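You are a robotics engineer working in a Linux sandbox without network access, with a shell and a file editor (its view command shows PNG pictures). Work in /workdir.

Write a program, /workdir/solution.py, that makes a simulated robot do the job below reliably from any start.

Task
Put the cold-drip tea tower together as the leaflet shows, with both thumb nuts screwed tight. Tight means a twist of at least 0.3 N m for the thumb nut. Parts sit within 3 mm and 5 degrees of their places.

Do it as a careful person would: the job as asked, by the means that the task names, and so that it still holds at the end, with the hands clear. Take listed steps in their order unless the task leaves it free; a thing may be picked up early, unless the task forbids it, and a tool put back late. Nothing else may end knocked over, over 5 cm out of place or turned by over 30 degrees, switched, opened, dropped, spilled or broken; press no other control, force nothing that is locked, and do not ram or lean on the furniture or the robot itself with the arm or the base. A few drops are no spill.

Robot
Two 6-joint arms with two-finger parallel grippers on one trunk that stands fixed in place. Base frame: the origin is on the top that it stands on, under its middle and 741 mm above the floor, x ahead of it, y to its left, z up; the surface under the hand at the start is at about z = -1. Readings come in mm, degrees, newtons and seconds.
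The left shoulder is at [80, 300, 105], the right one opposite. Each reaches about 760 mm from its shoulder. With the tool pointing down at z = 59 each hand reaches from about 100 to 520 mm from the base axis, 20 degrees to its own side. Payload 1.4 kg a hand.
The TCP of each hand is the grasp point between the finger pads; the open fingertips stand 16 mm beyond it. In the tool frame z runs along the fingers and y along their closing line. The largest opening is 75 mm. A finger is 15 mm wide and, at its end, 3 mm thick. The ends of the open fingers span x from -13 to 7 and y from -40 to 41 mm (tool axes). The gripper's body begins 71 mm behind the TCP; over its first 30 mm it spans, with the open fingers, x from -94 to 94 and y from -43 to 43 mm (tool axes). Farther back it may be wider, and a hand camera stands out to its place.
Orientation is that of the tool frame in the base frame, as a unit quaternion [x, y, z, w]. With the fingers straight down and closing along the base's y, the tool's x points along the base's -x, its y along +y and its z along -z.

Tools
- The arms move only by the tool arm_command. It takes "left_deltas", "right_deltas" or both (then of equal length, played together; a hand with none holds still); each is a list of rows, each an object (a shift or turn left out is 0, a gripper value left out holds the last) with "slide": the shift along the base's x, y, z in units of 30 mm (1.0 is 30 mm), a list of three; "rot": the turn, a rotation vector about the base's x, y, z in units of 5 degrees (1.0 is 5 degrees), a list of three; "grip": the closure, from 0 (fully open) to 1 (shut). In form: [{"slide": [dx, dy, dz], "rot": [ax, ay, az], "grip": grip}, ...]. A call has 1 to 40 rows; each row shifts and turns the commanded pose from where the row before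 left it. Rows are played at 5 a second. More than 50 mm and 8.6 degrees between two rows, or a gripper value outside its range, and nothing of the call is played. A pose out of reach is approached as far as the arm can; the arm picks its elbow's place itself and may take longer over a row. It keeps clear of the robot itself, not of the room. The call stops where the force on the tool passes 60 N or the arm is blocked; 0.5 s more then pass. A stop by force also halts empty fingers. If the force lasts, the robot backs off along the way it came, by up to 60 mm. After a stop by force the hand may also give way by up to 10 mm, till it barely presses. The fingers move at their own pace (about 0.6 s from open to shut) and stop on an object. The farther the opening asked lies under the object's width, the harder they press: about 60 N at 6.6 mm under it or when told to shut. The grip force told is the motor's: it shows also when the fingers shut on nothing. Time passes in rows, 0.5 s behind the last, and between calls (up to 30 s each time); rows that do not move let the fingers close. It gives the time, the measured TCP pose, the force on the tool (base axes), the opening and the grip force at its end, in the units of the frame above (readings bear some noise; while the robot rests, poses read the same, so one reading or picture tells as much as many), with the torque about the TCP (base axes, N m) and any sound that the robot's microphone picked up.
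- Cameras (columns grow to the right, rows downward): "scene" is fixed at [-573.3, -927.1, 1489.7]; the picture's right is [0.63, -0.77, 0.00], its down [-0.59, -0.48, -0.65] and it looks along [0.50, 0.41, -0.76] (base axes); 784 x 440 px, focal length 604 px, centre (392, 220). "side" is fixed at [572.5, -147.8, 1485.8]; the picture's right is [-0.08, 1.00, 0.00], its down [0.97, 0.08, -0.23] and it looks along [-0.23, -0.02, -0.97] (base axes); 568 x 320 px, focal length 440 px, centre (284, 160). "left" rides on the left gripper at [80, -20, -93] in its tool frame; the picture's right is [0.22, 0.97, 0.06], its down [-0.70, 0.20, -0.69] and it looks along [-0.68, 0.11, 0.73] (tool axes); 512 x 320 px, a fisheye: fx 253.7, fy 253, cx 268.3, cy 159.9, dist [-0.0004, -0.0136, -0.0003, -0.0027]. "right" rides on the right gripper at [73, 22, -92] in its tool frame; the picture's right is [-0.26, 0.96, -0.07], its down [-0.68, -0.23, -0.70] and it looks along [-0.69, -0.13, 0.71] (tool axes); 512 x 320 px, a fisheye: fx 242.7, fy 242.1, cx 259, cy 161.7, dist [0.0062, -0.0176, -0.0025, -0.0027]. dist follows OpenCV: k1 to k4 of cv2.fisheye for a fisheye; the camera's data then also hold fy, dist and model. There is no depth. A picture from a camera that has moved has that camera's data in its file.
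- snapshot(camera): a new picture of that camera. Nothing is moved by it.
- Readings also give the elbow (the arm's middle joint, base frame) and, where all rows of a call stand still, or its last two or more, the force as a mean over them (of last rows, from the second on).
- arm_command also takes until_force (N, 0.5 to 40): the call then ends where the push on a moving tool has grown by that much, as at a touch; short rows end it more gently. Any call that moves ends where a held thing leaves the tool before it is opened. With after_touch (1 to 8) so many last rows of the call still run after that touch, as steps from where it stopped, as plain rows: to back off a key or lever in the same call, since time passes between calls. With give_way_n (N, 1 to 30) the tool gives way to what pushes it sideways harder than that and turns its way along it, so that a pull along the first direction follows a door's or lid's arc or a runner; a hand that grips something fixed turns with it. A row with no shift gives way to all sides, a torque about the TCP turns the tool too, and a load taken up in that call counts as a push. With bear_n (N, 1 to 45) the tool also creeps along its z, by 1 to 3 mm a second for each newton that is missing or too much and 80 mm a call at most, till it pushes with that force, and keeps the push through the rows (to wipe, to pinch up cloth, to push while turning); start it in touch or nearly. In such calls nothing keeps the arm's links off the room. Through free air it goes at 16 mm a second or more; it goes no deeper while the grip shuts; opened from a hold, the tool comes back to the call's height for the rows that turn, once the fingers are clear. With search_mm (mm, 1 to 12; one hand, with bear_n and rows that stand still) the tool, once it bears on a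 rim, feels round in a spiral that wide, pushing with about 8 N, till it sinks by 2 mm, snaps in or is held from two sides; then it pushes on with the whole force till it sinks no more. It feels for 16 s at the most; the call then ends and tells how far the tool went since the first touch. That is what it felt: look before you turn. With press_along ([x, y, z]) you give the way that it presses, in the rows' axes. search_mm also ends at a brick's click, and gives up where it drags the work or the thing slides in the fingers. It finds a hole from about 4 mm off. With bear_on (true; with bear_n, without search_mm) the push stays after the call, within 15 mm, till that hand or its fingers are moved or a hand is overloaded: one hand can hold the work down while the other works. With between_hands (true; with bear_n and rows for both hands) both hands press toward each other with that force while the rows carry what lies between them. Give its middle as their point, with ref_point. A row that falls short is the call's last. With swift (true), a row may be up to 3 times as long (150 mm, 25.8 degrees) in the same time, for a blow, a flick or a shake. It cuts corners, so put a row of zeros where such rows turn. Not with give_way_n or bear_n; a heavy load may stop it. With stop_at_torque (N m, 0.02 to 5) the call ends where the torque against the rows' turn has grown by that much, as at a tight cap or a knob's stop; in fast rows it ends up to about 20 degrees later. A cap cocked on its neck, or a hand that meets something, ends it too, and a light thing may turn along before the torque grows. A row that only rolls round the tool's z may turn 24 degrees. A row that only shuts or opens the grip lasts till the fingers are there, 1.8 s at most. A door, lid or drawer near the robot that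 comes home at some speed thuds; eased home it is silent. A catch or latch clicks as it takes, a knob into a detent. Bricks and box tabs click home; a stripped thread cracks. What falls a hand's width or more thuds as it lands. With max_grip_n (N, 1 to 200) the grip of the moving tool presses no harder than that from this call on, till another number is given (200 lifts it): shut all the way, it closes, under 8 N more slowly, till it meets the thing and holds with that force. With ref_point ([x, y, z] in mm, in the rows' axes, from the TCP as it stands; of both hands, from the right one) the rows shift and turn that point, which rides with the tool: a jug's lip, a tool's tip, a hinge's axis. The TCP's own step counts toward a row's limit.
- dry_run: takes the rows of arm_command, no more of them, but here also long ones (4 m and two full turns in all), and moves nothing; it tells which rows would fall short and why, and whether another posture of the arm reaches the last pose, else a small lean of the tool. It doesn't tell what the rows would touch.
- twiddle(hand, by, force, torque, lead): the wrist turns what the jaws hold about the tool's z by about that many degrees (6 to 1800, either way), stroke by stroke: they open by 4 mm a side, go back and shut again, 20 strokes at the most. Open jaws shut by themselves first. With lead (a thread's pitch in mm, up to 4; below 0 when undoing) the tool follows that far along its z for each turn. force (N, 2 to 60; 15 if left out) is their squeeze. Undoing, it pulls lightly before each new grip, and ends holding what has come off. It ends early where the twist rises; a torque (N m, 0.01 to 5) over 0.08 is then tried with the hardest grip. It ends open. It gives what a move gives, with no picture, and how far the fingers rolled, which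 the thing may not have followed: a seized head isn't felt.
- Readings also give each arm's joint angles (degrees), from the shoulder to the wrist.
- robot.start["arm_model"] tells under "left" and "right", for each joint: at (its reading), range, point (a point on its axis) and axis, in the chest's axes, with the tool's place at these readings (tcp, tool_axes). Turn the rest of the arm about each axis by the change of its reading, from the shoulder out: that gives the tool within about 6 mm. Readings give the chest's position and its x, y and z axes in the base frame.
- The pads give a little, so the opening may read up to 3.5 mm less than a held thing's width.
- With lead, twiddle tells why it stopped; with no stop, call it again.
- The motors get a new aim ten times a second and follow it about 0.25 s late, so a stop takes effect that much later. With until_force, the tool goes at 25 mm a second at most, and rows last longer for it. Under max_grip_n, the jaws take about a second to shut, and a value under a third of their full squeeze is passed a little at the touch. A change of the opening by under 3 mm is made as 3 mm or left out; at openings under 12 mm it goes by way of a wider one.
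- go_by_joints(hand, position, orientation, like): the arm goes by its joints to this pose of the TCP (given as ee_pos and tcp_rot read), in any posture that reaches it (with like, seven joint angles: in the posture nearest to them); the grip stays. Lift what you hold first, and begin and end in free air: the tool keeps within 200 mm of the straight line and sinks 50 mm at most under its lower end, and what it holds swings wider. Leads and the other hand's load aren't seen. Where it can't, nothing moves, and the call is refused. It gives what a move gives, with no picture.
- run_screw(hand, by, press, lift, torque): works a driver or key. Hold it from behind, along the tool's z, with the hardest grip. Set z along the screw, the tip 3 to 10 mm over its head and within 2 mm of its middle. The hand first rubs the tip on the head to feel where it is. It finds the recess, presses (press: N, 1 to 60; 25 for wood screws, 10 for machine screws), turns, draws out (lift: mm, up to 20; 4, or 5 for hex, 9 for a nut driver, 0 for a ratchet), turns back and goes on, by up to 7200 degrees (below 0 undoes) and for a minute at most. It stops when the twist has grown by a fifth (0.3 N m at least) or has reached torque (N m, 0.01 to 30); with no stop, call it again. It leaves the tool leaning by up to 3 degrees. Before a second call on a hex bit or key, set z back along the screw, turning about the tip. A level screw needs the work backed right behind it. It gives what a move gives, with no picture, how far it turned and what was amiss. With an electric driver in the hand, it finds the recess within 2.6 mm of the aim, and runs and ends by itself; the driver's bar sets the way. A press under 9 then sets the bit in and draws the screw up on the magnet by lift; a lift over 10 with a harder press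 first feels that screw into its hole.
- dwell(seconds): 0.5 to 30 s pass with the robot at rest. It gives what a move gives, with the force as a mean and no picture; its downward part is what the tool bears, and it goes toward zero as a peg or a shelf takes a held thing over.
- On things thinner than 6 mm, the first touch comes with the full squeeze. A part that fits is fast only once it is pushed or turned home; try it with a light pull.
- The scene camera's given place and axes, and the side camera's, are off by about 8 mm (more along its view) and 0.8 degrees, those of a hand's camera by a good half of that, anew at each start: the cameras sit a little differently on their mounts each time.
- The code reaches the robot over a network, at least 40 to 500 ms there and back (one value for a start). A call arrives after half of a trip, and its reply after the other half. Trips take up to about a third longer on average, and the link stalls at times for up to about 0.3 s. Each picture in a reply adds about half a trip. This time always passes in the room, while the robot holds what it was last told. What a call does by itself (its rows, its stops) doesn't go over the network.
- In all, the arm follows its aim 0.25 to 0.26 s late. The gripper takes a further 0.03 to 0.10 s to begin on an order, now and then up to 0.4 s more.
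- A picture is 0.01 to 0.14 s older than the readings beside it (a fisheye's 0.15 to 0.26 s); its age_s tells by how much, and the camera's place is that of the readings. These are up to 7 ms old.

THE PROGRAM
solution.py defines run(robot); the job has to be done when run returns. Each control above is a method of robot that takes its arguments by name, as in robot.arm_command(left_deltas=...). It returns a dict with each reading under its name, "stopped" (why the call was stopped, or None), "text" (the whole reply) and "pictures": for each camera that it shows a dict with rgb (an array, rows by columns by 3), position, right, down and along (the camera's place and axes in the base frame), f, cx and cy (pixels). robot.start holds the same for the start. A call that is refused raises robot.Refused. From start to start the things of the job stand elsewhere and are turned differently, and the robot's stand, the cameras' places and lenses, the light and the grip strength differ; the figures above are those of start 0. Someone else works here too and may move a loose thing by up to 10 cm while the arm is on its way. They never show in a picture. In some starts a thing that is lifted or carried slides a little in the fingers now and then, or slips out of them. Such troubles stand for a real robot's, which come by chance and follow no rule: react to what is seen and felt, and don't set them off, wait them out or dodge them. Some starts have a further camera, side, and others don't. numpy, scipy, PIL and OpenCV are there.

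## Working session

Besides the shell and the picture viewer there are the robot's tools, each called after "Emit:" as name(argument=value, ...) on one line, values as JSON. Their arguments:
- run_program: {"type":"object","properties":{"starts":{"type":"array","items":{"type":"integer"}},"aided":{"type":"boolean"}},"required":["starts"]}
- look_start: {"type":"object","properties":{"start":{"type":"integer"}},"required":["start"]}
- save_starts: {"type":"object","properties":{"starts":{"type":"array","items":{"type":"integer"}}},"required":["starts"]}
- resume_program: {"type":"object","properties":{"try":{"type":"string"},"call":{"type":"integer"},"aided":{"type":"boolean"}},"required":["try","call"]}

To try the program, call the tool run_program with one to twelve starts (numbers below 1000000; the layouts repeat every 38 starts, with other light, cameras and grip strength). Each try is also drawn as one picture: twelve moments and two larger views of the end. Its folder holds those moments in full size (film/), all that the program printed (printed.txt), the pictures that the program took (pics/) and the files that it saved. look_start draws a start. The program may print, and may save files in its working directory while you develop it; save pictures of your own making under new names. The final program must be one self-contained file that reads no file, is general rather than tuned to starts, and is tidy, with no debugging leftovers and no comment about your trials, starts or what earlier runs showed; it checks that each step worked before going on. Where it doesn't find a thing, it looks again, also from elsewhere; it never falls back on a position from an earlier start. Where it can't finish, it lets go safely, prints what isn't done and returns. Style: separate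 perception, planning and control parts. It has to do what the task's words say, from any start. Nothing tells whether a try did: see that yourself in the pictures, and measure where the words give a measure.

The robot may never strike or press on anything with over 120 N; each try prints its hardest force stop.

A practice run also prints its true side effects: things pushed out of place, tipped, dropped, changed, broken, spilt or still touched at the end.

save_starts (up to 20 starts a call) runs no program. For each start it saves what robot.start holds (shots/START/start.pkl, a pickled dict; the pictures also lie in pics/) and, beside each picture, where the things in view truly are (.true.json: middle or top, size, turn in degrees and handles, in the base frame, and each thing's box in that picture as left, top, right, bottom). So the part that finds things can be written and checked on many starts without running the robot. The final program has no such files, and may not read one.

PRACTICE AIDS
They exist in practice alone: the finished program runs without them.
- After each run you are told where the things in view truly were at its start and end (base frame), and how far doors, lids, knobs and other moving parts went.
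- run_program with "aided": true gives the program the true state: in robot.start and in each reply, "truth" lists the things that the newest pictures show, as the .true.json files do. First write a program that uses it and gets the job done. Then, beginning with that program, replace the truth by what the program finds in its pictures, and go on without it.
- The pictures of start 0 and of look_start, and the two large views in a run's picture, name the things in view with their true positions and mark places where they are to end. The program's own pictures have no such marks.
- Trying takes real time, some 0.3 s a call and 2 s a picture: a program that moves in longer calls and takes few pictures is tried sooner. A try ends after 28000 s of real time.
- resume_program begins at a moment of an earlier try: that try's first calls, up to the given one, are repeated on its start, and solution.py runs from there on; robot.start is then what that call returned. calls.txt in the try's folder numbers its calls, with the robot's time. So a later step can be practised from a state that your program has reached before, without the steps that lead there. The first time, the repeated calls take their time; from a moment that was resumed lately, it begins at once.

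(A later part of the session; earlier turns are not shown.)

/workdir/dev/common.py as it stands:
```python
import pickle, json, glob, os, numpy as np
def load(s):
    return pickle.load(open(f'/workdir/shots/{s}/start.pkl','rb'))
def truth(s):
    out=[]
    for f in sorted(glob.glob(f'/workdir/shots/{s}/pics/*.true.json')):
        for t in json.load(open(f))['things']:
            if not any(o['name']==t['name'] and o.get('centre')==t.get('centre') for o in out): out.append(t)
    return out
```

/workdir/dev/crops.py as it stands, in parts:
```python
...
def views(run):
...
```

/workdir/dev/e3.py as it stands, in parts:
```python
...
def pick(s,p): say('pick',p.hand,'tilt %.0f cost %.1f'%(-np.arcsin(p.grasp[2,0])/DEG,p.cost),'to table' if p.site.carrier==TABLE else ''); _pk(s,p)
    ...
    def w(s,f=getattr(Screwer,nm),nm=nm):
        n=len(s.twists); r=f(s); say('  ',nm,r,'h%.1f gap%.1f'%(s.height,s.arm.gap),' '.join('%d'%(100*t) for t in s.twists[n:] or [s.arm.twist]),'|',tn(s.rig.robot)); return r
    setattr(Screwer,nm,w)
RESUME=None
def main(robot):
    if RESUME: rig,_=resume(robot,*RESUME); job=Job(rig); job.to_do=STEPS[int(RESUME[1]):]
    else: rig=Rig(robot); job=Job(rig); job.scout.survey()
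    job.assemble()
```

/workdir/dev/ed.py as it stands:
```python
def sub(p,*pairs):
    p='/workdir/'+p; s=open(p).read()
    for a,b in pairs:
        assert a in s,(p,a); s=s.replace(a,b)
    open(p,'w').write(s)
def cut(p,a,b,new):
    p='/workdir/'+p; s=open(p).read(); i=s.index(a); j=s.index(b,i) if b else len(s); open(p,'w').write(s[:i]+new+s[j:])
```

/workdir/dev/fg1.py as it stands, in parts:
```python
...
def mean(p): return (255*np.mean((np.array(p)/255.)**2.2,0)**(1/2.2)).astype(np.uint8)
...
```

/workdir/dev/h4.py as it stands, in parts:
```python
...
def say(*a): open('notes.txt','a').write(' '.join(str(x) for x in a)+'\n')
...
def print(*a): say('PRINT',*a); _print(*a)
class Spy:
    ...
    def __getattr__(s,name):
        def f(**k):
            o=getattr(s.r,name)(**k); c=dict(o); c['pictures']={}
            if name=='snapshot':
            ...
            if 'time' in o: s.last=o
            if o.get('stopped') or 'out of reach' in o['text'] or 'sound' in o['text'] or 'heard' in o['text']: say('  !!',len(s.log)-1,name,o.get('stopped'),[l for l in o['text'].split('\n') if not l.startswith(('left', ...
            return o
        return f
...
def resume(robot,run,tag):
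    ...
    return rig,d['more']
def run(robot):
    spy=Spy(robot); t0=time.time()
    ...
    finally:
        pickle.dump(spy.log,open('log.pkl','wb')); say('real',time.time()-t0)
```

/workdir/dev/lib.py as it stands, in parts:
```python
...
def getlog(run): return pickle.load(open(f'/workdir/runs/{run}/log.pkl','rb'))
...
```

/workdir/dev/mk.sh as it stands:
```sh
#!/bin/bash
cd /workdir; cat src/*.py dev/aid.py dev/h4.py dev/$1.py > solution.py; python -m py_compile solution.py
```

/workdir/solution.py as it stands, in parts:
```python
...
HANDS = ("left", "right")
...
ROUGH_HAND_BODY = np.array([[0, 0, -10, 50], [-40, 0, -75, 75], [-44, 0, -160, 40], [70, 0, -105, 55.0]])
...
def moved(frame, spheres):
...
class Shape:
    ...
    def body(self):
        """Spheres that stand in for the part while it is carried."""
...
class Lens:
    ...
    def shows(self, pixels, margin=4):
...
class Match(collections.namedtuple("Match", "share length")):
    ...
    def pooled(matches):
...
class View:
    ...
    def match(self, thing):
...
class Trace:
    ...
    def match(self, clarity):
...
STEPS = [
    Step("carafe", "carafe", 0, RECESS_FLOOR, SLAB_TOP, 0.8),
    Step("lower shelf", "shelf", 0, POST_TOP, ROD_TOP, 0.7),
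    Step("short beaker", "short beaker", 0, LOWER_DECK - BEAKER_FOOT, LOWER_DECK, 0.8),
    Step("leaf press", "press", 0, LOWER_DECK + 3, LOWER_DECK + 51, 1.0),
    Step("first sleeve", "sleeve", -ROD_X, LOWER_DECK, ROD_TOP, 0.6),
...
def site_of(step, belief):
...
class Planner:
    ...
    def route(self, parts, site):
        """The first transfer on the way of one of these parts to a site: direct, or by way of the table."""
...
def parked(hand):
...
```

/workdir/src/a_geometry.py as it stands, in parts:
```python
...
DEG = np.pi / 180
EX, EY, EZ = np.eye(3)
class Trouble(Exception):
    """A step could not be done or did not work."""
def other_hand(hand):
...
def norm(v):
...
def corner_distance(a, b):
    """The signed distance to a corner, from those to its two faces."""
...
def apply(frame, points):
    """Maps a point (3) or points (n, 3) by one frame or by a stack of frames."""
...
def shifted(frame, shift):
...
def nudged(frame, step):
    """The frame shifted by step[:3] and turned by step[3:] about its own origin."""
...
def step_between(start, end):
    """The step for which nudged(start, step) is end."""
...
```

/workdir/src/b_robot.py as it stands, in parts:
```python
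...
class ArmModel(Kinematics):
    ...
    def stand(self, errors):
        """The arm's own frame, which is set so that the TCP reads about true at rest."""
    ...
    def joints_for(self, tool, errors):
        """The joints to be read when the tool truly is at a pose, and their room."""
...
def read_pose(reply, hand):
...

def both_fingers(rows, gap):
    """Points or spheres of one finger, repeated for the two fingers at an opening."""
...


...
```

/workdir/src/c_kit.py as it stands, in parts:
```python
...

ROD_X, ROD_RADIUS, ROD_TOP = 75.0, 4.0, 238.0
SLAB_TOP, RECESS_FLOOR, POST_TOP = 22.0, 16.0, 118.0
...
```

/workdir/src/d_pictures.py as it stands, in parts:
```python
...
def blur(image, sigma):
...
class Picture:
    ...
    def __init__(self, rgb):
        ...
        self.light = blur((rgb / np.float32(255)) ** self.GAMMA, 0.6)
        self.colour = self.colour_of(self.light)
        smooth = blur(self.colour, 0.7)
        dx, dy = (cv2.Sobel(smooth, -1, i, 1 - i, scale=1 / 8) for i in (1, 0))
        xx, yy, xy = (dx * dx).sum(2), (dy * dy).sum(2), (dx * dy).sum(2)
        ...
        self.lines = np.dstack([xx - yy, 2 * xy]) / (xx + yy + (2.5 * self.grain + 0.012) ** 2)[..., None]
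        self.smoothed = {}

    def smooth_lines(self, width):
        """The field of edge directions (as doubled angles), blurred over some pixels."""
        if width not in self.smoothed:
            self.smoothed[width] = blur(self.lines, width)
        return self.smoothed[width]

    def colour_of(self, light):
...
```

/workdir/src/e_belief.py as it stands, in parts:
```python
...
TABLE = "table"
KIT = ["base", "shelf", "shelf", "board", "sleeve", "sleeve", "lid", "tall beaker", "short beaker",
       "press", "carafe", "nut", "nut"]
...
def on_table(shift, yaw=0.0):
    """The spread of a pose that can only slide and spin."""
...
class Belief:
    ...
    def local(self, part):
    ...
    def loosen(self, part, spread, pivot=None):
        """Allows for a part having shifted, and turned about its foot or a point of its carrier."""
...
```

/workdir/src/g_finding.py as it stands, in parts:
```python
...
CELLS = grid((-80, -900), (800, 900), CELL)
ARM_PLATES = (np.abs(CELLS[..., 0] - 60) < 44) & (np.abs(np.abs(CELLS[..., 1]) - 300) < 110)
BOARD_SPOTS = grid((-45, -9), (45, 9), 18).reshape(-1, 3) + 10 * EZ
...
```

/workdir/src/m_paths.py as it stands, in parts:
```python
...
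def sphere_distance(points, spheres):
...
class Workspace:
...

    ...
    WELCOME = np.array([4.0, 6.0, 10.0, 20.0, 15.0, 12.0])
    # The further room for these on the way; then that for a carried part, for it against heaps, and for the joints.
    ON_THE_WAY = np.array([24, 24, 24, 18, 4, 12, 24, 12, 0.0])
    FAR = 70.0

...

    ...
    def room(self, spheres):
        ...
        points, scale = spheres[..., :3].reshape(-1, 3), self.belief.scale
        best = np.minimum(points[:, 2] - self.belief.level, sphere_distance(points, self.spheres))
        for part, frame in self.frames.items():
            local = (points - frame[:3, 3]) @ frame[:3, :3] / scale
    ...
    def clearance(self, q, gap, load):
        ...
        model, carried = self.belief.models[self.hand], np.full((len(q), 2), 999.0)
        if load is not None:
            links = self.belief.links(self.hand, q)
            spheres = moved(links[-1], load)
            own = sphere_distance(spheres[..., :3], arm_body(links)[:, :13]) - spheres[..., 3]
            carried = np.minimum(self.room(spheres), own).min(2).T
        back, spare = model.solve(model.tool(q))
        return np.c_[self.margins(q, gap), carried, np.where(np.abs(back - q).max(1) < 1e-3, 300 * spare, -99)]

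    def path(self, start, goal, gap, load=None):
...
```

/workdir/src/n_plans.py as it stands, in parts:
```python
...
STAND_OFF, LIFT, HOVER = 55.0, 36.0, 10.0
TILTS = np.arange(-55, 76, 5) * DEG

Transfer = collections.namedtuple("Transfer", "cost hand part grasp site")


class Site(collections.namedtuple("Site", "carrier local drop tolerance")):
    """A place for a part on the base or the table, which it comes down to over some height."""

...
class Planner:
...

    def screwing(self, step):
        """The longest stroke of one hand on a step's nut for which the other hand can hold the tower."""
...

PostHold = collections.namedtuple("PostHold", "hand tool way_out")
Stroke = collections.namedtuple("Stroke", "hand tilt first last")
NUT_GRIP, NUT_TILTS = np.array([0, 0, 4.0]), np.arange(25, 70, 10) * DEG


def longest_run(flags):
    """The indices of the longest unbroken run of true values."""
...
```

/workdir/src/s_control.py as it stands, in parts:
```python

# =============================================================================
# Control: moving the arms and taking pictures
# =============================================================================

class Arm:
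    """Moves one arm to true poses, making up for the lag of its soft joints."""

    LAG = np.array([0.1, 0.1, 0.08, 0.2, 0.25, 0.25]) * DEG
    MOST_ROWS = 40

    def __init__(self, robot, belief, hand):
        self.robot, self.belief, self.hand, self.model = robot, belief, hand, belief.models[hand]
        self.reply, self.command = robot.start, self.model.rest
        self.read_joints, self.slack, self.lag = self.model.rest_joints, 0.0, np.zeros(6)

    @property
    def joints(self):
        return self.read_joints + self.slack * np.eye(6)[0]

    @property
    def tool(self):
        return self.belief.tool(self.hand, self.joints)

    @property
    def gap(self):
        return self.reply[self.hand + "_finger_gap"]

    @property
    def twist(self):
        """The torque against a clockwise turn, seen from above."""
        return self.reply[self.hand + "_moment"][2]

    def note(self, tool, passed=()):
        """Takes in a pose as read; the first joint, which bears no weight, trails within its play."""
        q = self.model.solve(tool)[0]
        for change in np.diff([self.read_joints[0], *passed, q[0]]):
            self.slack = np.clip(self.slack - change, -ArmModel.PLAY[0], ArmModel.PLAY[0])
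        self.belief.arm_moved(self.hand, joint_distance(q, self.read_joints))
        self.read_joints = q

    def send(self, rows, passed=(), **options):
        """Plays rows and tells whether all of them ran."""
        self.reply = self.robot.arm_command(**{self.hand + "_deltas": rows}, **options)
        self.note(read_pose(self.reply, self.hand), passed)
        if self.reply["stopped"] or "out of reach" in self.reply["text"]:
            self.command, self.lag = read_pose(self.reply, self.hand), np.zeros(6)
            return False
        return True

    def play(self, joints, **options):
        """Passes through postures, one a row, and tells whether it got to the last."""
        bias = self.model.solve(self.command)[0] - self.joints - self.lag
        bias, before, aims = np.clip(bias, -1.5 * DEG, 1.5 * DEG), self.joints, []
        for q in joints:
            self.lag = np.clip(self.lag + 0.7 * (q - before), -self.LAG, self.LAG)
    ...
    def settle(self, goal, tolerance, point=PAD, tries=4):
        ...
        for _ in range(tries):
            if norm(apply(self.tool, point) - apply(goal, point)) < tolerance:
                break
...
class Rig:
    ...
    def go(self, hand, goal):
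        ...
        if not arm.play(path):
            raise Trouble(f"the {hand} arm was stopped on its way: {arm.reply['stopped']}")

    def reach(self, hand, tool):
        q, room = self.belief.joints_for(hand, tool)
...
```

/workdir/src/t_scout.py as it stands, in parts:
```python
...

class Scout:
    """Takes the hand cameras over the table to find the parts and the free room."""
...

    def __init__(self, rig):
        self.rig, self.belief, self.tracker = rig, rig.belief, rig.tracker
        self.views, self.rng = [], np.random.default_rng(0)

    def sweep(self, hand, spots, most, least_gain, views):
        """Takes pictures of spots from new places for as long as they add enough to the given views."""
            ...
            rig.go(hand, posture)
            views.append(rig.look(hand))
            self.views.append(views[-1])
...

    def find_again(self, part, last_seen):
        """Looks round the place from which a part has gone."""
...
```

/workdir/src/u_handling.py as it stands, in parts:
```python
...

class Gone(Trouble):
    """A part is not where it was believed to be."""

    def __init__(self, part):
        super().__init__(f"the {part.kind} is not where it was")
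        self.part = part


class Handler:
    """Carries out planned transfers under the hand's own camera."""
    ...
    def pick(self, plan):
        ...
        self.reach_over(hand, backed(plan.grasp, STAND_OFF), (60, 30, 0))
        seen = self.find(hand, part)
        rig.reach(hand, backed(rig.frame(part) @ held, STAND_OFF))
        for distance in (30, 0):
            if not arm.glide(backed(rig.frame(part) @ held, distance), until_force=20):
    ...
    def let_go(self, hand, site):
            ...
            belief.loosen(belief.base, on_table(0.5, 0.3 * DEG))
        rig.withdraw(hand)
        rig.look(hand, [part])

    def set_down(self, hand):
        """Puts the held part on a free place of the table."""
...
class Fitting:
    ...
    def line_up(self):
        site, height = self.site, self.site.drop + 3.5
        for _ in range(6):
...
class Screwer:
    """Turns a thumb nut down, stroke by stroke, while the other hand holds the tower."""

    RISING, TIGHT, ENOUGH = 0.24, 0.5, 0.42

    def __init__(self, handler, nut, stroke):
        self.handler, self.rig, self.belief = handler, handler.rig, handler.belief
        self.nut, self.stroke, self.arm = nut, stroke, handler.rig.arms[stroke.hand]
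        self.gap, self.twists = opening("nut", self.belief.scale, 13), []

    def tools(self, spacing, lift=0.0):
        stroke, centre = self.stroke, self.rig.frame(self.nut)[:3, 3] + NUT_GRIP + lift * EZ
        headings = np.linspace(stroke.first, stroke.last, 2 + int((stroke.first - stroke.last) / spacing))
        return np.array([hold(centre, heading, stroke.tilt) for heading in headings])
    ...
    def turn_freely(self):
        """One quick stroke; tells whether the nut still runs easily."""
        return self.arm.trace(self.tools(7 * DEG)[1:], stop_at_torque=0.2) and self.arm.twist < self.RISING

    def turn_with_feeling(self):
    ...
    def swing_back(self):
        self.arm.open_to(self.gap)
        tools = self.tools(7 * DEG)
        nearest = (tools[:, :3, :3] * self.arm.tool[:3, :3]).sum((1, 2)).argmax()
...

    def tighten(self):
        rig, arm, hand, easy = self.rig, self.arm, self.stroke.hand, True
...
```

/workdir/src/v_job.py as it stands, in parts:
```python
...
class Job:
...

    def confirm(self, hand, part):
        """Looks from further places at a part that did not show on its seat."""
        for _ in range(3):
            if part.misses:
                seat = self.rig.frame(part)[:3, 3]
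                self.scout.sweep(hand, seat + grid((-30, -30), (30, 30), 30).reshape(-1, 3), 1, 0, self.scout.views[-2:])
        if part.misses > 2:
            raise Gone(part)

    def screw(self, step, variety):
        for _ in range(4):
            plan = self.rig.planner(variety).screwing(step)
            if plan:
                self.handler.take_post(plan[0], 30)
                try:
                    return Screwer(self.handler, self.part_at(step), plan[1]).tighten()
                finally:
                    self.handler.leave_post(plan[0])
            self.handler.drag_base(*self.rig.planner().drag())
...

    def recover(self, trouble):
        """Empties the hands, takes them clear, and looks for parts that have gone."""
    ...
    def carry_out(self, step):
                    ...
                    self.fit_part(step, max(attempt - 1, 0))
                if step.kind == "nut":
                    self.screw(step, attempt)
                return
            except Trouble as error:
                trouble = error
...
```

View /workdir/tmp/a.png

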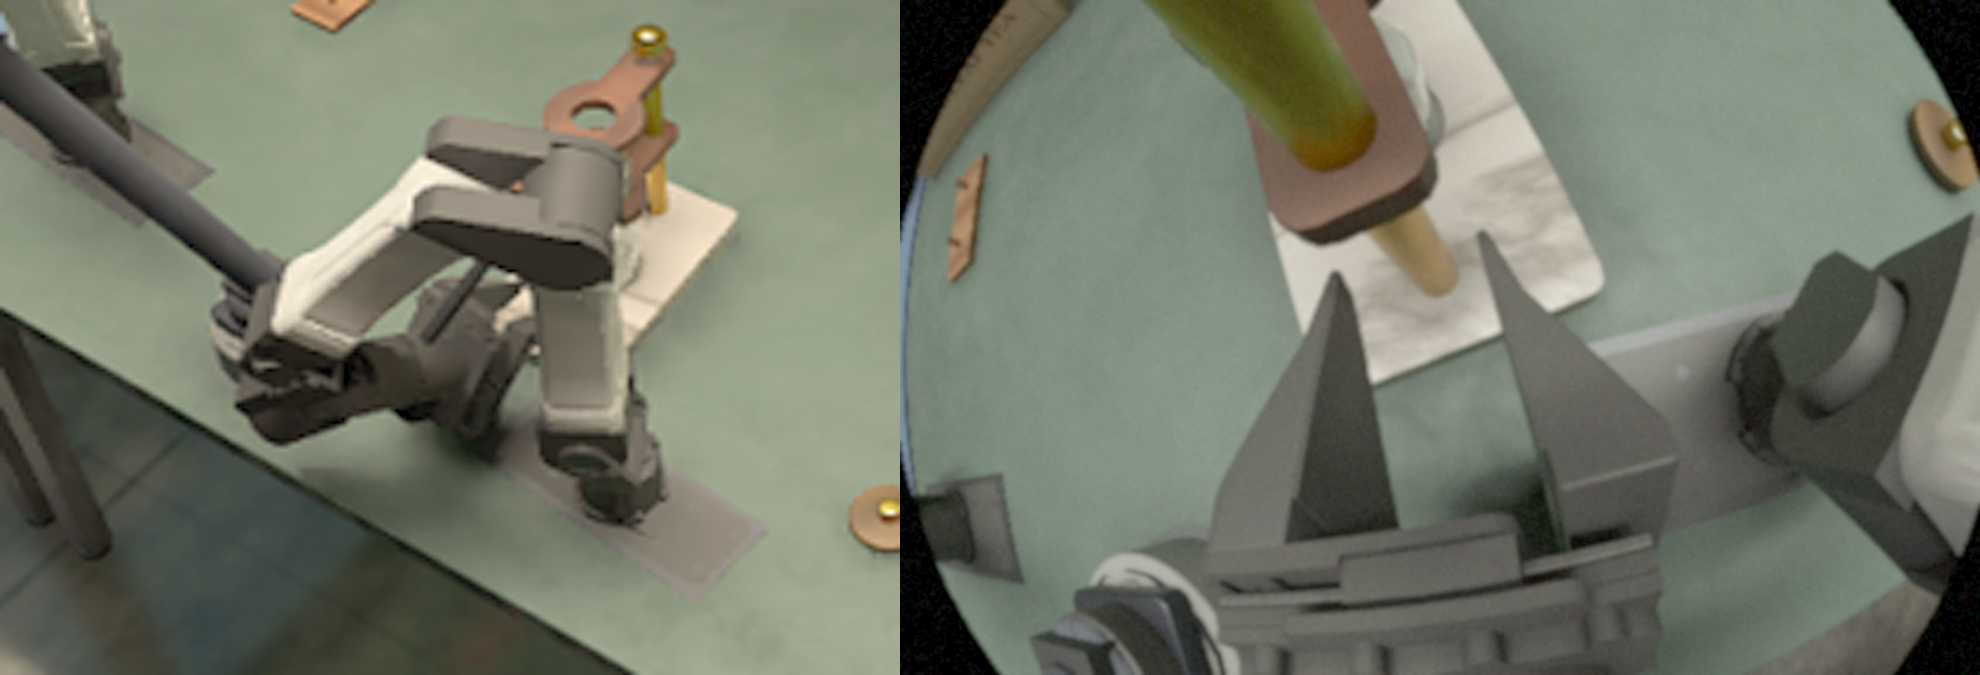

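```bash
cd /workdir/dev && python - <<'E'
from ed import *
sub('src/b_robot.py',
('''def both_fingers(rows, gap):''','''def foot_distance(points):
    """How far points are from the blocks on which the arms stand."""
    side = corner_distance(np.abs(points[..., 0] - 60) - 44, np.abs(np.abs(points[..., 1]) - 300) - 110)
    return corner_distance(side, points[..., 2] - 62)


def both_fingers(rows, gap):'''))
sub('src/g_finding.py',('ARM_PLATES = (np.abs(CELLS[..., 0] - 60) < 44) & (np.abs(np.abs(CELLS[..., 1]) - 300) < 110)','ARM_PLATES = foot_distance(CELLS) < 0'))
sub('src/m_paths.py',('''        best = np.minimum(points[:, 2] - self.belief.level, sphere_distance(points, self.spheres))
''','''        best = np.minimum(foot_distance(points), sphere_distance(points, self.spheres))
        best = np.minimum(best, points[:, 2] - self.belief.level)
'''))
sub('src/s_control.py',
('''            self.command, self.lag = read_pose(self.reply, self.hand), np.zeros(6)
            return False
        return True
''','''            self.command, self.lag = read_pose(self.reply, self.hand), np.zeros(6)
            return False
        return True

    def rests_freely(self):
        """An arm in free air shows where its command lies, which a stop of either arm may have changed."""
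        step = step_between(self.command, self.model.tool(self.read_joints + self.lag))
        self.command = nudged(self.command, step * (0.3 if norm(step[:3]) + 200 * norm(step[3:]) < 7 else 0.9))
'''),
('''            if norm(apply(self.tool, point) - apply(goal, point)) < tolerance:''','''            if norm((apply(self.tool, point) - apply(goal, point)) * [1, 1, 0.4]) < tolerance:'''),
('''{arm.reply['stopped']}")
''','''{arm.reply['stopped']}")
        arm.rests_freely()
'''))
cut('src/n_plans.py','    def screwing(self, step):','\n\nPostHold =','''    def nut_centre(self, step):
        return apply(self.belief.frame(self.belief.base), np.array([step.x, 0, UPPER_DECK]) * self.belief.scale)

    def turns(self, space, step):
        """Tool poses on a step's nut for each tilt and heading, and which of them are clear."""
        centre = self.nut_centre(step) + NUT_GRIP
        turns = np.array([[hold(centre, heading, tilt) for heading in NUT_HEADINGS] for tilt in NUT_TILTS])
        stages = [(space, turns, 42), (space, shifted(turns, 25 * EZ), 42)]
        return turns, np.isfinite(worst_strain(stages, self.belief.joints_for(space.hand, turns)[1] > 2.5 * DEG))

    def strokes(self, space, turns, clear):
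        """The longest stroke at each tilt, with its cost."""
        for tilt, strain in zip(NUT_TILTS, space.strain(turns, 42, clear)):
            run = longest_run(strain < 2.5)[:72]
            if len(run) > 12:
                yield strain[run].mean() + 100 / len(run), Stroke(space.hand, tilt, *NUT_HEADINGS[run[[0, -1]]])

    def free_stroke(self, step):
        """A long stroke of one hand on a step's nut."""
        plans = [plan for space in self.spaces for plan in self.strokes(space, *self.turns(space, step))]
        return min(plans)[1] if plans else None

    def braced_stroke(self, step):
        """A hold of one hand on the tower, and a stroke of the other on a step's nut."""
        plans = []
        for space, other in (self.spaces, self.spaces[::-1]):
            turns, clear = self.turns(space, step)
            tools, ways, cost = self.post_holds(other)
            cost = cost + (norm((tools[:, :3, 3] - self.nut_centre(step))[:, :2]) < 50) + self.whim(len(cost))
            for _ in range(10 if clear.any() else 0):
                i = cost.argmin()
                if np.isfinite(cost[i]):
                    beside = space.with_other(self.belief.joints_for(other.hand, tools[i])[0])
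                    plans += [(cost[i] + more, PostHold(other.hand, tools[i], ways[i]), stroke)
                              for more, stroke in self.strokes(beside, turns, clear)]
                cost[norm(backed(tools, 120)[:, :3, 3] - backed(tools[i], 120)[:3, 3]) < 60] = np.inf
        return min(plans, key=lambda plan: plan[0])[1:] if plans else None
''')
sub('src/n_plans.py',('''PostHold = collections.namedtuple("PostHold", "hand tool way_out")
Stroke = collections.namedtuple("Stroke", "hand tilt first last")
NUT_GRIP, NUT_TILTS = np.array([0, 0, 4.0]), np.arange(25, 70, 10) * DEG


''',''),('''TILTS = np.arange(-55, 76, 5) * DEG

Transfer = collections.namedtuple("Transfer", "cost hand part grasp site")
''','''TILTS = np.arange(-55, 76, 5) * DEG
NUT_GRIP, NUT_TILTS, NUT_HEADINGS = 4 * EZ, np.arange(25, 70, 10) * DEG, np.arange(180, -181, -2.5) * DEG

Transfer = collections.namedtuple("Transfer", "cost hand part grasp site")
PostHold = collections.namedtuple("PostHold", "hand tool way_out")
Stroke = collections.namedtuple("Stroke", "hand tilt first last")
'''))
sub('src/u_handling.py',('self.site.drop + 3.5','self.site.drop + 4.5'),
('"""Turns a thumb nut down, stroke by stroke, while the other hand holds the tower."""','"""Turns a thumb nut stroke by stroke; as a context it brings the hand to the nut and away again."""'),
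('''    RISING, TIGHT, ENOUGH = 0.24, 0.5, 0.42
''','''    RISING, TIGHT, ENOUGH = 0.24, 0.5, 0.42
    FREE_THREAD, WHOLE_THREAD = 4.7 * 360 * DEG, 9 * 360 * DEG
'''),
('''        self.gap, self.twists = opening("nut", self.belief.scale, 13), []
''','''        self.gap, self.sweep, self.twists = opening("nut", self.belief.scale, 13), stroke.first - stroke.last, []

    def __enter__(self):
        self.arm.open_to(self.gap)
        self.rig.reach(self.stroke.hand, self.tools(np.pi, 25)[0])
        self.look()
        self.arm.glide(self.tools(np.pi)[0], 3, until_force=20)
        return self

    def __exit__(self, *trouble):
        self.arm.open_to(self.gap)
        self.rig.withdraw(self.stroke.hand)
        self.look()
'''),
('int((stroke.first - stroke.last) / spacing)','int(self.sweep / spacing)'),
('''    @property
    def height(self):
        """How far the nut still is above the shelf."""
        return self.belief.local(self.nut)[2, 3] - UPPER_DECK * self.belief.scale

    def grip(self):
        self.belief.loosen(self.nut, np.array([0, 0, 0.4, 0, 0, 0]))
        self.belief.loosen(self.belief.base, on_table(0.6, 0.3 * DEG))
        self.rig.look(self.stroke.hand)
''','''    def look(self):
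        self.belief.loosen(self.nut, np.array([0, 0, 0.5, 0, 0, 0]))
        self.belief.loosen(self.belief.base, on_table(0.8, 0.4 * DEG))
        self.rig.look(self.stroke.hand)

    def grip(self):
        self.look()
'''),
('''        return self.arm.trace(self.tools(7 * DEG)[1:], stop_at_torque=0.2) and self.arm.twist < self.RISING
''','''        if not self.arm.trace(self.tools(8 * DEG)[1:], stop_at_torque=0.2):
            return False
        height = self.belief.local(self.nut)[2, 3] - UPPER_DECK * self.belief.scale
        self.nut.local = shifted(self.nut.local, -np.clip(height, 0, PITCH * self.sweep / (2 * np.pi)) * EZ)
        return self.arm.twist < self.RISING
'''),
('tools = self.tools(7 * DEG)','tools = self.tools(8 * DEG)'))
cut('src/u_handling.py','    def tighten(self):',None,'''    def run_down(self):
        """Spins the nut down most of its thread, short of the shelf."""
        for stroke in range(int(self.FREE_THREAD * self.belief.scale / self.sweep)):
            if stroke:
                self.swing_back()
            self.grip()
            if not self.turn_freely():
                break

    def tighten(self):
        """Turns the nut until it is tight; the other hand has to hold the tower."""
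        easy = True
        for _ in range(int(self.WHOLE_THREAD / self.sweep)):
            self.grip()
            if easy:
                easy = self.turn_freely()
            elif self.turn_with_feeling():
                return
            else:
                easy = max(self.twists[-4:]) < self.RISING
            self.swing_back()
        raise Trouble("the nut does not get tight")
''')
sub('src/c_kit.py',('ROD_X, ROD_RADIUS, ROD_TOP = 75.0, 4.0, 238.0','ROD_X, ROD_RADIUS, ROD_TOP, PITCH = 75.0, 4.0, 238.0, 1.25'))
cut('src/v_job.py','    def screw(self, step, variety):','    def recover(','''    def run_down(self, step):
        stroke = self.rig.planner().free_stroke(step)
        if stroke:
            self.rig.park(other_hand(stroke.hand))
            with Screwer(self.handler, self.part_at(step), stroke) as screwer:
                screwer.run_down()

    def tighten(self, step, variety):
        for _ in range(4):
            plan = self.rig.planner(variety).braced_stroke(step)
            if plan:
                self.handler.take_post(plan[0], 30)
                try:
                    with Screwer(self.handler, self.part_at(step), plan[1]) as screwer:
                        return screwer.tighten()
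                finally:
                    self.handler.leave_post(plan[0])
            self.handler.drag_base(*self.rig.planner().drag())
        raise Trouble(f"the {step.name} cannot be reached for turning")

''')
sub('src/v_job.py',('''                if step.kind == "nut":
                    self.screw(step, attempt)''','''                    if step.kind == "nut":
                        self.run_down(step)
                if step.kind == "nut":
                    self.tighten(step, attempt)'''))
sub('dev/e3.py',("(s.height,s.arm.gap)","(s.belief.local(s.nut)[2,3]-UPPER_DECK*s.belief.scale,s.arm.gap)"))
sub('dev/h4.py',("c=dict(o); c['pictures']={}","c=dict(o); c['pictures']={}; c['real']=time.time()"),
("o.get('stopped'),[l for l in o['text'].split('\\n') if not l.startswith(('left','right','chest','time'))]","[l[:150] for l in o['text'].split('\\n') if not l.startswith(('left_','right_','chest','time')) and 'joints allow' not in l]"))
E
grep -n screwing *.py; cat p2.py
```

```text
p2.py:22:            S=planner().screwing(step)
from lib import *
np.set_printoptions(precision=0)
def check(b,H,label):
    J={h:parked(h) for h in HANDS}; t0=time.time(); out=[]
    def planner(): return Planner([Workspace(b,H,h,J) for h in HANDS])
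    def drag():
        ph,sh=planner().drag(); b.put(b.base,TABLE,shifted(b.frame(b.base),sh),np.zeros(6)); out.append('DRAG'+ph.hand[0])
    try:
      for step in STEPS:
        ps=[p for p in b.kit if p.kind==step.kind and p.carrier==TABLE]; site=site_of(step,b)
        if not ps: p=[p for p in b.kit if p.kind==step.kind and not p.located][0]
        for k in range(6 if ps else 0):
            P=planner().route(ps,site)
            if P is None: out.append(step.name); drag(); continue
            p=P.part
            if P.site is site: out.append('%s%.1f'%(P.hand[0],P.cost)); break
            out.append('relay:'+step.kind); b.put(p,TABLE,P.site.frame(b),np.zeros(6))
        else:
            if ps: out.append('FAIL')
        b.put(p,b.base,site.frame(b),np.zeros(6))
        for k in range(5 if step.kind=='nut' else 0):
            S=planner().screwing(step)
            if S: out.append('[%s %.0f t%.0f h%.0f%s]'%(S[1].hand[0],(S[1].first-S[1].last)/DEG,S[1].tilt/DEG,S[0].tool[2,3],' same' if norm(S[0].tool[:2,3]-b.frame(p)[:2,3])<50 else '')); break
            out.append('screw'); drag()
    except Trouble as e: out.append('FAIL '+str(e))
    print(label,*out,'%.0fs'%(time.time()-t0),flush=True)
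if __name__=='__main__':
  for a in sys.argv[1:]:
    if 'start' in a: b,H=ck(os.path.basename(a)); H=list(H.values())
    else: s0,T,b,H=world(int(a))
    check(b,H,a)
```

```bash
cd /workdir/dev && sed -i 's/S=planner().screwing(step)/F=planner().free_stroke(step); out.append("free%s%.0f"%(F.hand[0],(F.first-F.last)\/DEG) if F else "nofree"); S=planner().braced_stroke(step)/' p2.py && cat > q5.py <<'E'
from lib import *
for run in sys.argv[1:]:
    L=getlog(os.path.basename(run)); print(run); S=collections.defaultdict(str)
    for n,(name,k,o) in enumerate(L[:1030]):
        if 'rec' in o:
            for i,((kind,c,l),m) in enumerate(zip(o['rec']['parts'],o['rec']['matches'])):
                m=Match(*m)
                if c==TABLE and i and m.length>25: S[i]+='+' if m.seen else ('X' if m.share<.3 and m.length>100 else 'x') if m.missed else '.'
    for i in S:
        if 'x' in S[i].lower(): print('  ',KIT[i],S[i])
E
python q5.py ../runs/023*; python p2.py ../runs/023_start0 ../runs/023_start19 30 35 7
```

```text
../runs/023_start0
   board +.++x+..++..++++++++++++++++++++++++++++++++.+++++++++
   tall beaker ++++.+..++++++++++++++++.++++.++++++++++++++++++x++
   lid +++++x+x+++++++.++++++++++.x..
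   nut .xxx++++++++++++.xx.+...+x.++.+.xx.++++
   nut +++++++++++++xx..+.+.+.+++x+++.++++
   sleeve .+x......++.x++++++++
   sleeve .xxxxx.xxx+++++
../runs/023_start1
   lid +++++++++++++++++++++++++++++x.+++++++++++++++++++++++++++++++++++++++++++
   nut ++.++x....++++++++++++++xxx+++.x.+..++++++++++++++++++++++++++++++++++++++
   sleeve ++++++++++++x.+.x.+++...++++++++
   sleeve +++++.++++++++++x++++++++++
   nut xxx.x+++++x+...+++
../runs/023_start16
   board ++++++++++++++++++++++++++++xx++++++++++++++++++++++++++.++.++++
   lid +.+++.....++++++++++++++++++++.++++++.++++++++.+.++++++++++x+++++++++++++++++++xxx+++++
   tall beaker ++++x+++..x+++++++++++++++++++++++++xxXx++++.xx++++++.+++++++++++++++
   nut ++++++++xxx++++++++++++++++++++++
   nut +xx.+++++++++++++++++++.++..++++++++++++++.+++++++++++++
../runs/023_start19
   shelf +++.xx+++++++++++++++++++
   tall beaker ++..+++++++++++++x++x++X++++
   short beaker XXXX.xxxxxxxxxx.+++
   press +XXX++++++++++++++++++
   nut x..+++++.+++++...++..+xxxx++++++++++++++++++++++++.+.x.+++
../runs/023_start0 l1.4 l2.5 r1.3 r1.0 l1.4 l1.4 r2.3 r1.9 freel105 [r 65 t45 h157] l2.0 freel67 [l 67 t65 h70] r1.5 r2.1 11s
../runs/023_start19 l1.4 lower shelf DRAGr l3.1 r1.4 r1.1 l1.4 l1.6 r3.6 r1.7 freer123 [r 123 t65 h165] second thumb nut DRAGr second thumb nut DRAGl l2.4 freel82 [l 82 t65 h165] l1.6 r2.2 41s
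30 l1.7 l2.3 l1.3 l1.1 l1.5 l1.4 l2.2 l2.0 freel45 [l 40 t65 h153] l3.3 freel125 [l 125 t65 h153] l1.2 l2.0 8s
35 l1.4 l2.2 l1.2 l1.0 l1.4 l1.3 l2.2 l2.5 freel50 [l 50 t65 h164] l1.6 freel120 [r 108 t65 h72] r1.7 l2.3 8s
7 r1.4 r2.1 r1.4 r1.0 l1.4 r1.5 r2.1 r1.8 freel118 [r 100 t55 h141] second thumb nut DRAGl second thumb nut DRAGl r4.9 freel110 [l 103 t55 h150] l1.4 r1.7 40s
```

```bash
cd /workdir/dev && python - <<'E'
from ed import *
sub('src/m_paths.py',
('''    # The further room for these on the way; then that for a carried part, for it against heaps, and for the joints.
    ON_THE_WAY = np.array([24, 24, 24, 18, 4, 12, 24, 12, 0.0])''',
'''    # The further room for these on the way; then for a carried part, for it against heaps,
    # for both over the table, and for the joints.
    ON_THE_WAY = np.array([24, 24, 24, 18, 4, 12, 24, 12, 115, 0.0])'''),
('''        if load is not None:
            links = self.belief.links(self.hand, q)
            spheres = moved(links[-1], load)
''','''        links = self.belief.links(self.hand, q)
        spheres = moved(links[-1], ROUGH_HAND_BODY if load is None else load)
        if load is not None:
'''),
('''        return np.c_[self.margins(q, gap), carried, np.where(np.abs(back - q).max(1) < 1e-3, 300 * spare, -99)]
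''','''        spare = np.where(np.abs(back - q).max(1) < 1e-3, 300 * spare, -99)
        return np.c_[self.margins(q, gap), carried, spheres[..., 2].min(1), spare]
'''))
sub('src/s_control.py',
('''        self.reply = self.robot.arm_command(**{self.hand + "_deltas": rows}, **options)
''','''        try:
            self.reply = self.robot.arm_command(**{self.hand + "_deltas": rows}, **options)
        except self.robot.Refused as refusal:
            self.command = read_pose(self.reply, self.hand)
            raise Trouble(f"the robot refused a move: {refusal}") from refusal
'''))
cut('src/u_handling.py','class Gone(Trouble):','class Handler:','')
sub('src/t_scout.py',('class Scout:','''class Gone(Trouble):
    """A part is not where it was believed to be."""

    def __init__(self, part):
        super().__init__(f"the {part.kind} is not where it was")
        self.part = part


class Scout:'''),
('''    def find_again(self, part, last_seen):''','''    def confirm(self, hand, part):
        """Looks at a part from up to three new places, until it shows."""
        spots, first = apply(self.rig.frame(part), part.shape.body[:, :3] * self.belief.scale), len(self.views)
        for _ in range(3):
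            self.sweep(hand, spots, 1, 0, self.views[first:], [part])
            if self.views[-1].match(part).seen:
                return
        if Match.pooled([view.match(part) for view in self.views[first:]]).missed:
            raise Gone(part)

    def check_neighbours(self, hand, part):
        """Makes sure of the parts around one, as far as they did not show in the last pictures."""
        for other in self.belief.parts:
            near = norm((self.rig.frame(other) - self.rig.frame(part))[:3, 3]) < 170 + part.shape.radius
            if near and other.carrier == TABLE and other.misses:
                self.confirm(hand, other)

    def find_again(self, part, last_seen):'''),
('def sweep(self, hand, spots, most, least_gain, views):','def sweep(self, hand, spots, most, least_gain, views, unsure=()):'),
('views.append(rig.look(hand))','views.append(rig.look(hand, unsure))'))
sub('src/u_handling.py',
('''    def __init__(self, rig):
        self.rig, self.belief = rig, rig.belief

    def grips''','''    def __init__(self, rig, scout):
        self.rig, self.belief, self.scout = rig, rig.belief, scout

    def grips'''),
('''        seen = self.find(hand, part)
''','''        seen = self.find(hand, part)
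        self.scout.check_neighbours(hand, part)
'''),
('''        rig.withdraw(hand)
        rig.look(hand, [part])
''','''        rig.withdraw(hand)
        if not rig.look(hand, [part]).match(part).seen:
            self.scout.confirm(hand, part)
'''))
open('/workdir/src/v_job.py','w').write('''

# =============================================================================
# The job
# =============================================================================

class Job:
    """Goes through the leaflet's steps, checks each, and tries again after trouble."""

    TRIES = 7

    def __init__(self, rig):
        self.rig, self.belief, self.scout = rig, rig.belief, Scout(rig)
        self.handler = Handler(rig, self.scout)
        self.to_do, self.lost = list(STEPS), {}

    def part_at(self, step):
        seat = site_of(step, self.belief).local[:3, 3]
        return next((part for part in self.belief.parts if part.carrier is self.belief.base
                     and part.kind == step.kind and norm(self.belief.local(part)[:3, 3] - seat) < 30), None)

    def fit_part(self, step, variety):
        """Brings a part to a step's seat, by way of the table or with the tower pulled nearer if need be."""
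        rig, site = self.rig, site_of(step, self.belief)
        for _ in range(8):
            parts = [part for part in self.belief.parts if part.kind == step.kind and part.carrier == TABLE]
            if not parts:
                raise Trouble(f"there is no {step.kind} on the table")
            plan = rig.planner(variety).route(parts, site)
            if plan is None:
                self.handler.drag_base(*rig.planner().drag())
                continue
            self.handler.pick(plan)
            self.handler.place(plan.hand, plan.site)
            if plan.site is site:
                return
        raise Trouble(f"the {step.name} cannot be brought within reach")

    def run_down(self, step):
        stroke = self.rig.planner().free_stroke(step)
        if stroke:
            self.rig.park(other_hand(stroke.hand))
            with Screwer(self.handler, self.part_at(step), stroke) as screwer:
                screwer.run_down()

    def tighten(self, step, variety):
        for _ in range(4):
            plan = self.rig.planner(variety).braced_stroke(step)
            if plan:
                self.handler.take_post(plan[0], 30)
                try:
                    with Screwer(self.handler, self.part_at(step), plan[1]) as screwer:
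                        return screwer.tighten()
                finally:
                    self.handler.leave_post(plan[0])
            self.handler.drag_base(*self.rig.planner().drag())
        raise Trouble(f"the {step.name} cannot be reached for turning")

    def lose(self, part):
        if part.located:
            self.lost[part], part.carrier = self.rig.frame(part)[:3, 3], None

    def free_hands(self):
        """Puts down what the hands hold and takes them clear."""
        rig = self.rig
        for hand in HANDS:
            part = rig.held(hand)
            if part and self.handler.grips(hand, part.kind):
                self.handler.set_down(hand)
            elif part:
                self.lose(part)
        for hand in HANDS:
            if joint_distance(rig.joints[hand], parked(hand)) > 50:
                rig.withdraw(hand)

    def recover(self, trouble):
        if isinstance(trouble, Gone):
            self.lose(trouble.part)
        self.free_hands()
        for part, last_seen in list(self.lost.items()):
            self.scout.find_again(part, last_seen)
            del self.lost[part]

    def carry_out(self, step):
        trouble = None
        for attempt in range(self.TRIES):
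            try:
                if trouble:
                    self.recover(trouble)
                if not self.part_at(step):
                    self.fit_part(step, max(attempt - 1, 0))
                    if step.kind == "nut":
                        self.run_down(step)
                if step.kind == "nut":
                    self.tighten(step, attempt)
                return
            except Trouble as error:
                trouble = error
                print(f"{step.name}: {error}")
        raise trouble

    def assemble(self):
        while self.to_do:
            self.carry_out(self.to_do[0])
            del self.to_do[0]

    def wind_up(self):
        """Leaves the hands empty and clear, and tells what is not done."""
        parking = [functools.partial(self.rig.park, hand) for hand in HANDS]
        for action in [self.free_hands] * bool(self.to_do) + parking:
            try:
                action()
            except Trouble as error:
                print(f"While clearing the hands: {error}")
        print("Not done: " + ", ".join(step.name for step in self.to_do) if self.to_do else "The tower is complete.")


def run(robot):
    job = Job(Rig(robot))
    try:
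        job.scout.survey()
        job.assemble()
    except Trouble as error:
        print(f"Giving up: {error}")
    finally:
        job.wind_up()
''')
cut('dev/e3.py','def main(robot):',None,'''def main(robot):
    if not RESUME: return _run(robot)
    rig,_=resume(robot,*RESUME); job=Job(rig); job.to_do=STEPS[int(RESUME[1]):][:NSTEPS]
    try: job.assemble()
    finally: job.wind_up()
NSTEPS=11
''')
sub('dev/h4.py',('def run(robot):','_run=run\ndef run(robot):'))
E
./mk.sh e3; python -m pyflakes ../solution.py 2>&1 | head
```

```text
python3.13: No module named pyflakes
```

```bash
cd /workdir/dev && grep -n "\.colour\b" ../src/*.py; python - <<'E'
from ed import *
sub('src/d_pictures.py',
('''        self.colour = self.colour_of(self.light)
        smooth = blur(self.colour, 0.7)
''','''        smooth = blur(self.colour_of(self.light), 0.7)
'''),('''        self.smoothed = {}

''','''
    @functools.lru_cache(maxsize=16)
'''),('''        if width not in self.smoothed:
            self.smoothed[width] = blur(self.lines, width)
        return self.smoothed[width]
''','''        return blur(self.lines, width)
'''))
sub('dev/h4.py',("say('real',time.time()-t0)","import resource; say('real',time.time()-t0,'MB',resource.getrusage(0).ru_maxrss//1024)"))
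E
./mk.sh e3
```

```text
../src/d_pictures.py:57:        self.colour = self.colour_of(self.light)
../src/d_pictures.py:58:        smooth = blur(self.colour, 0.7)
```

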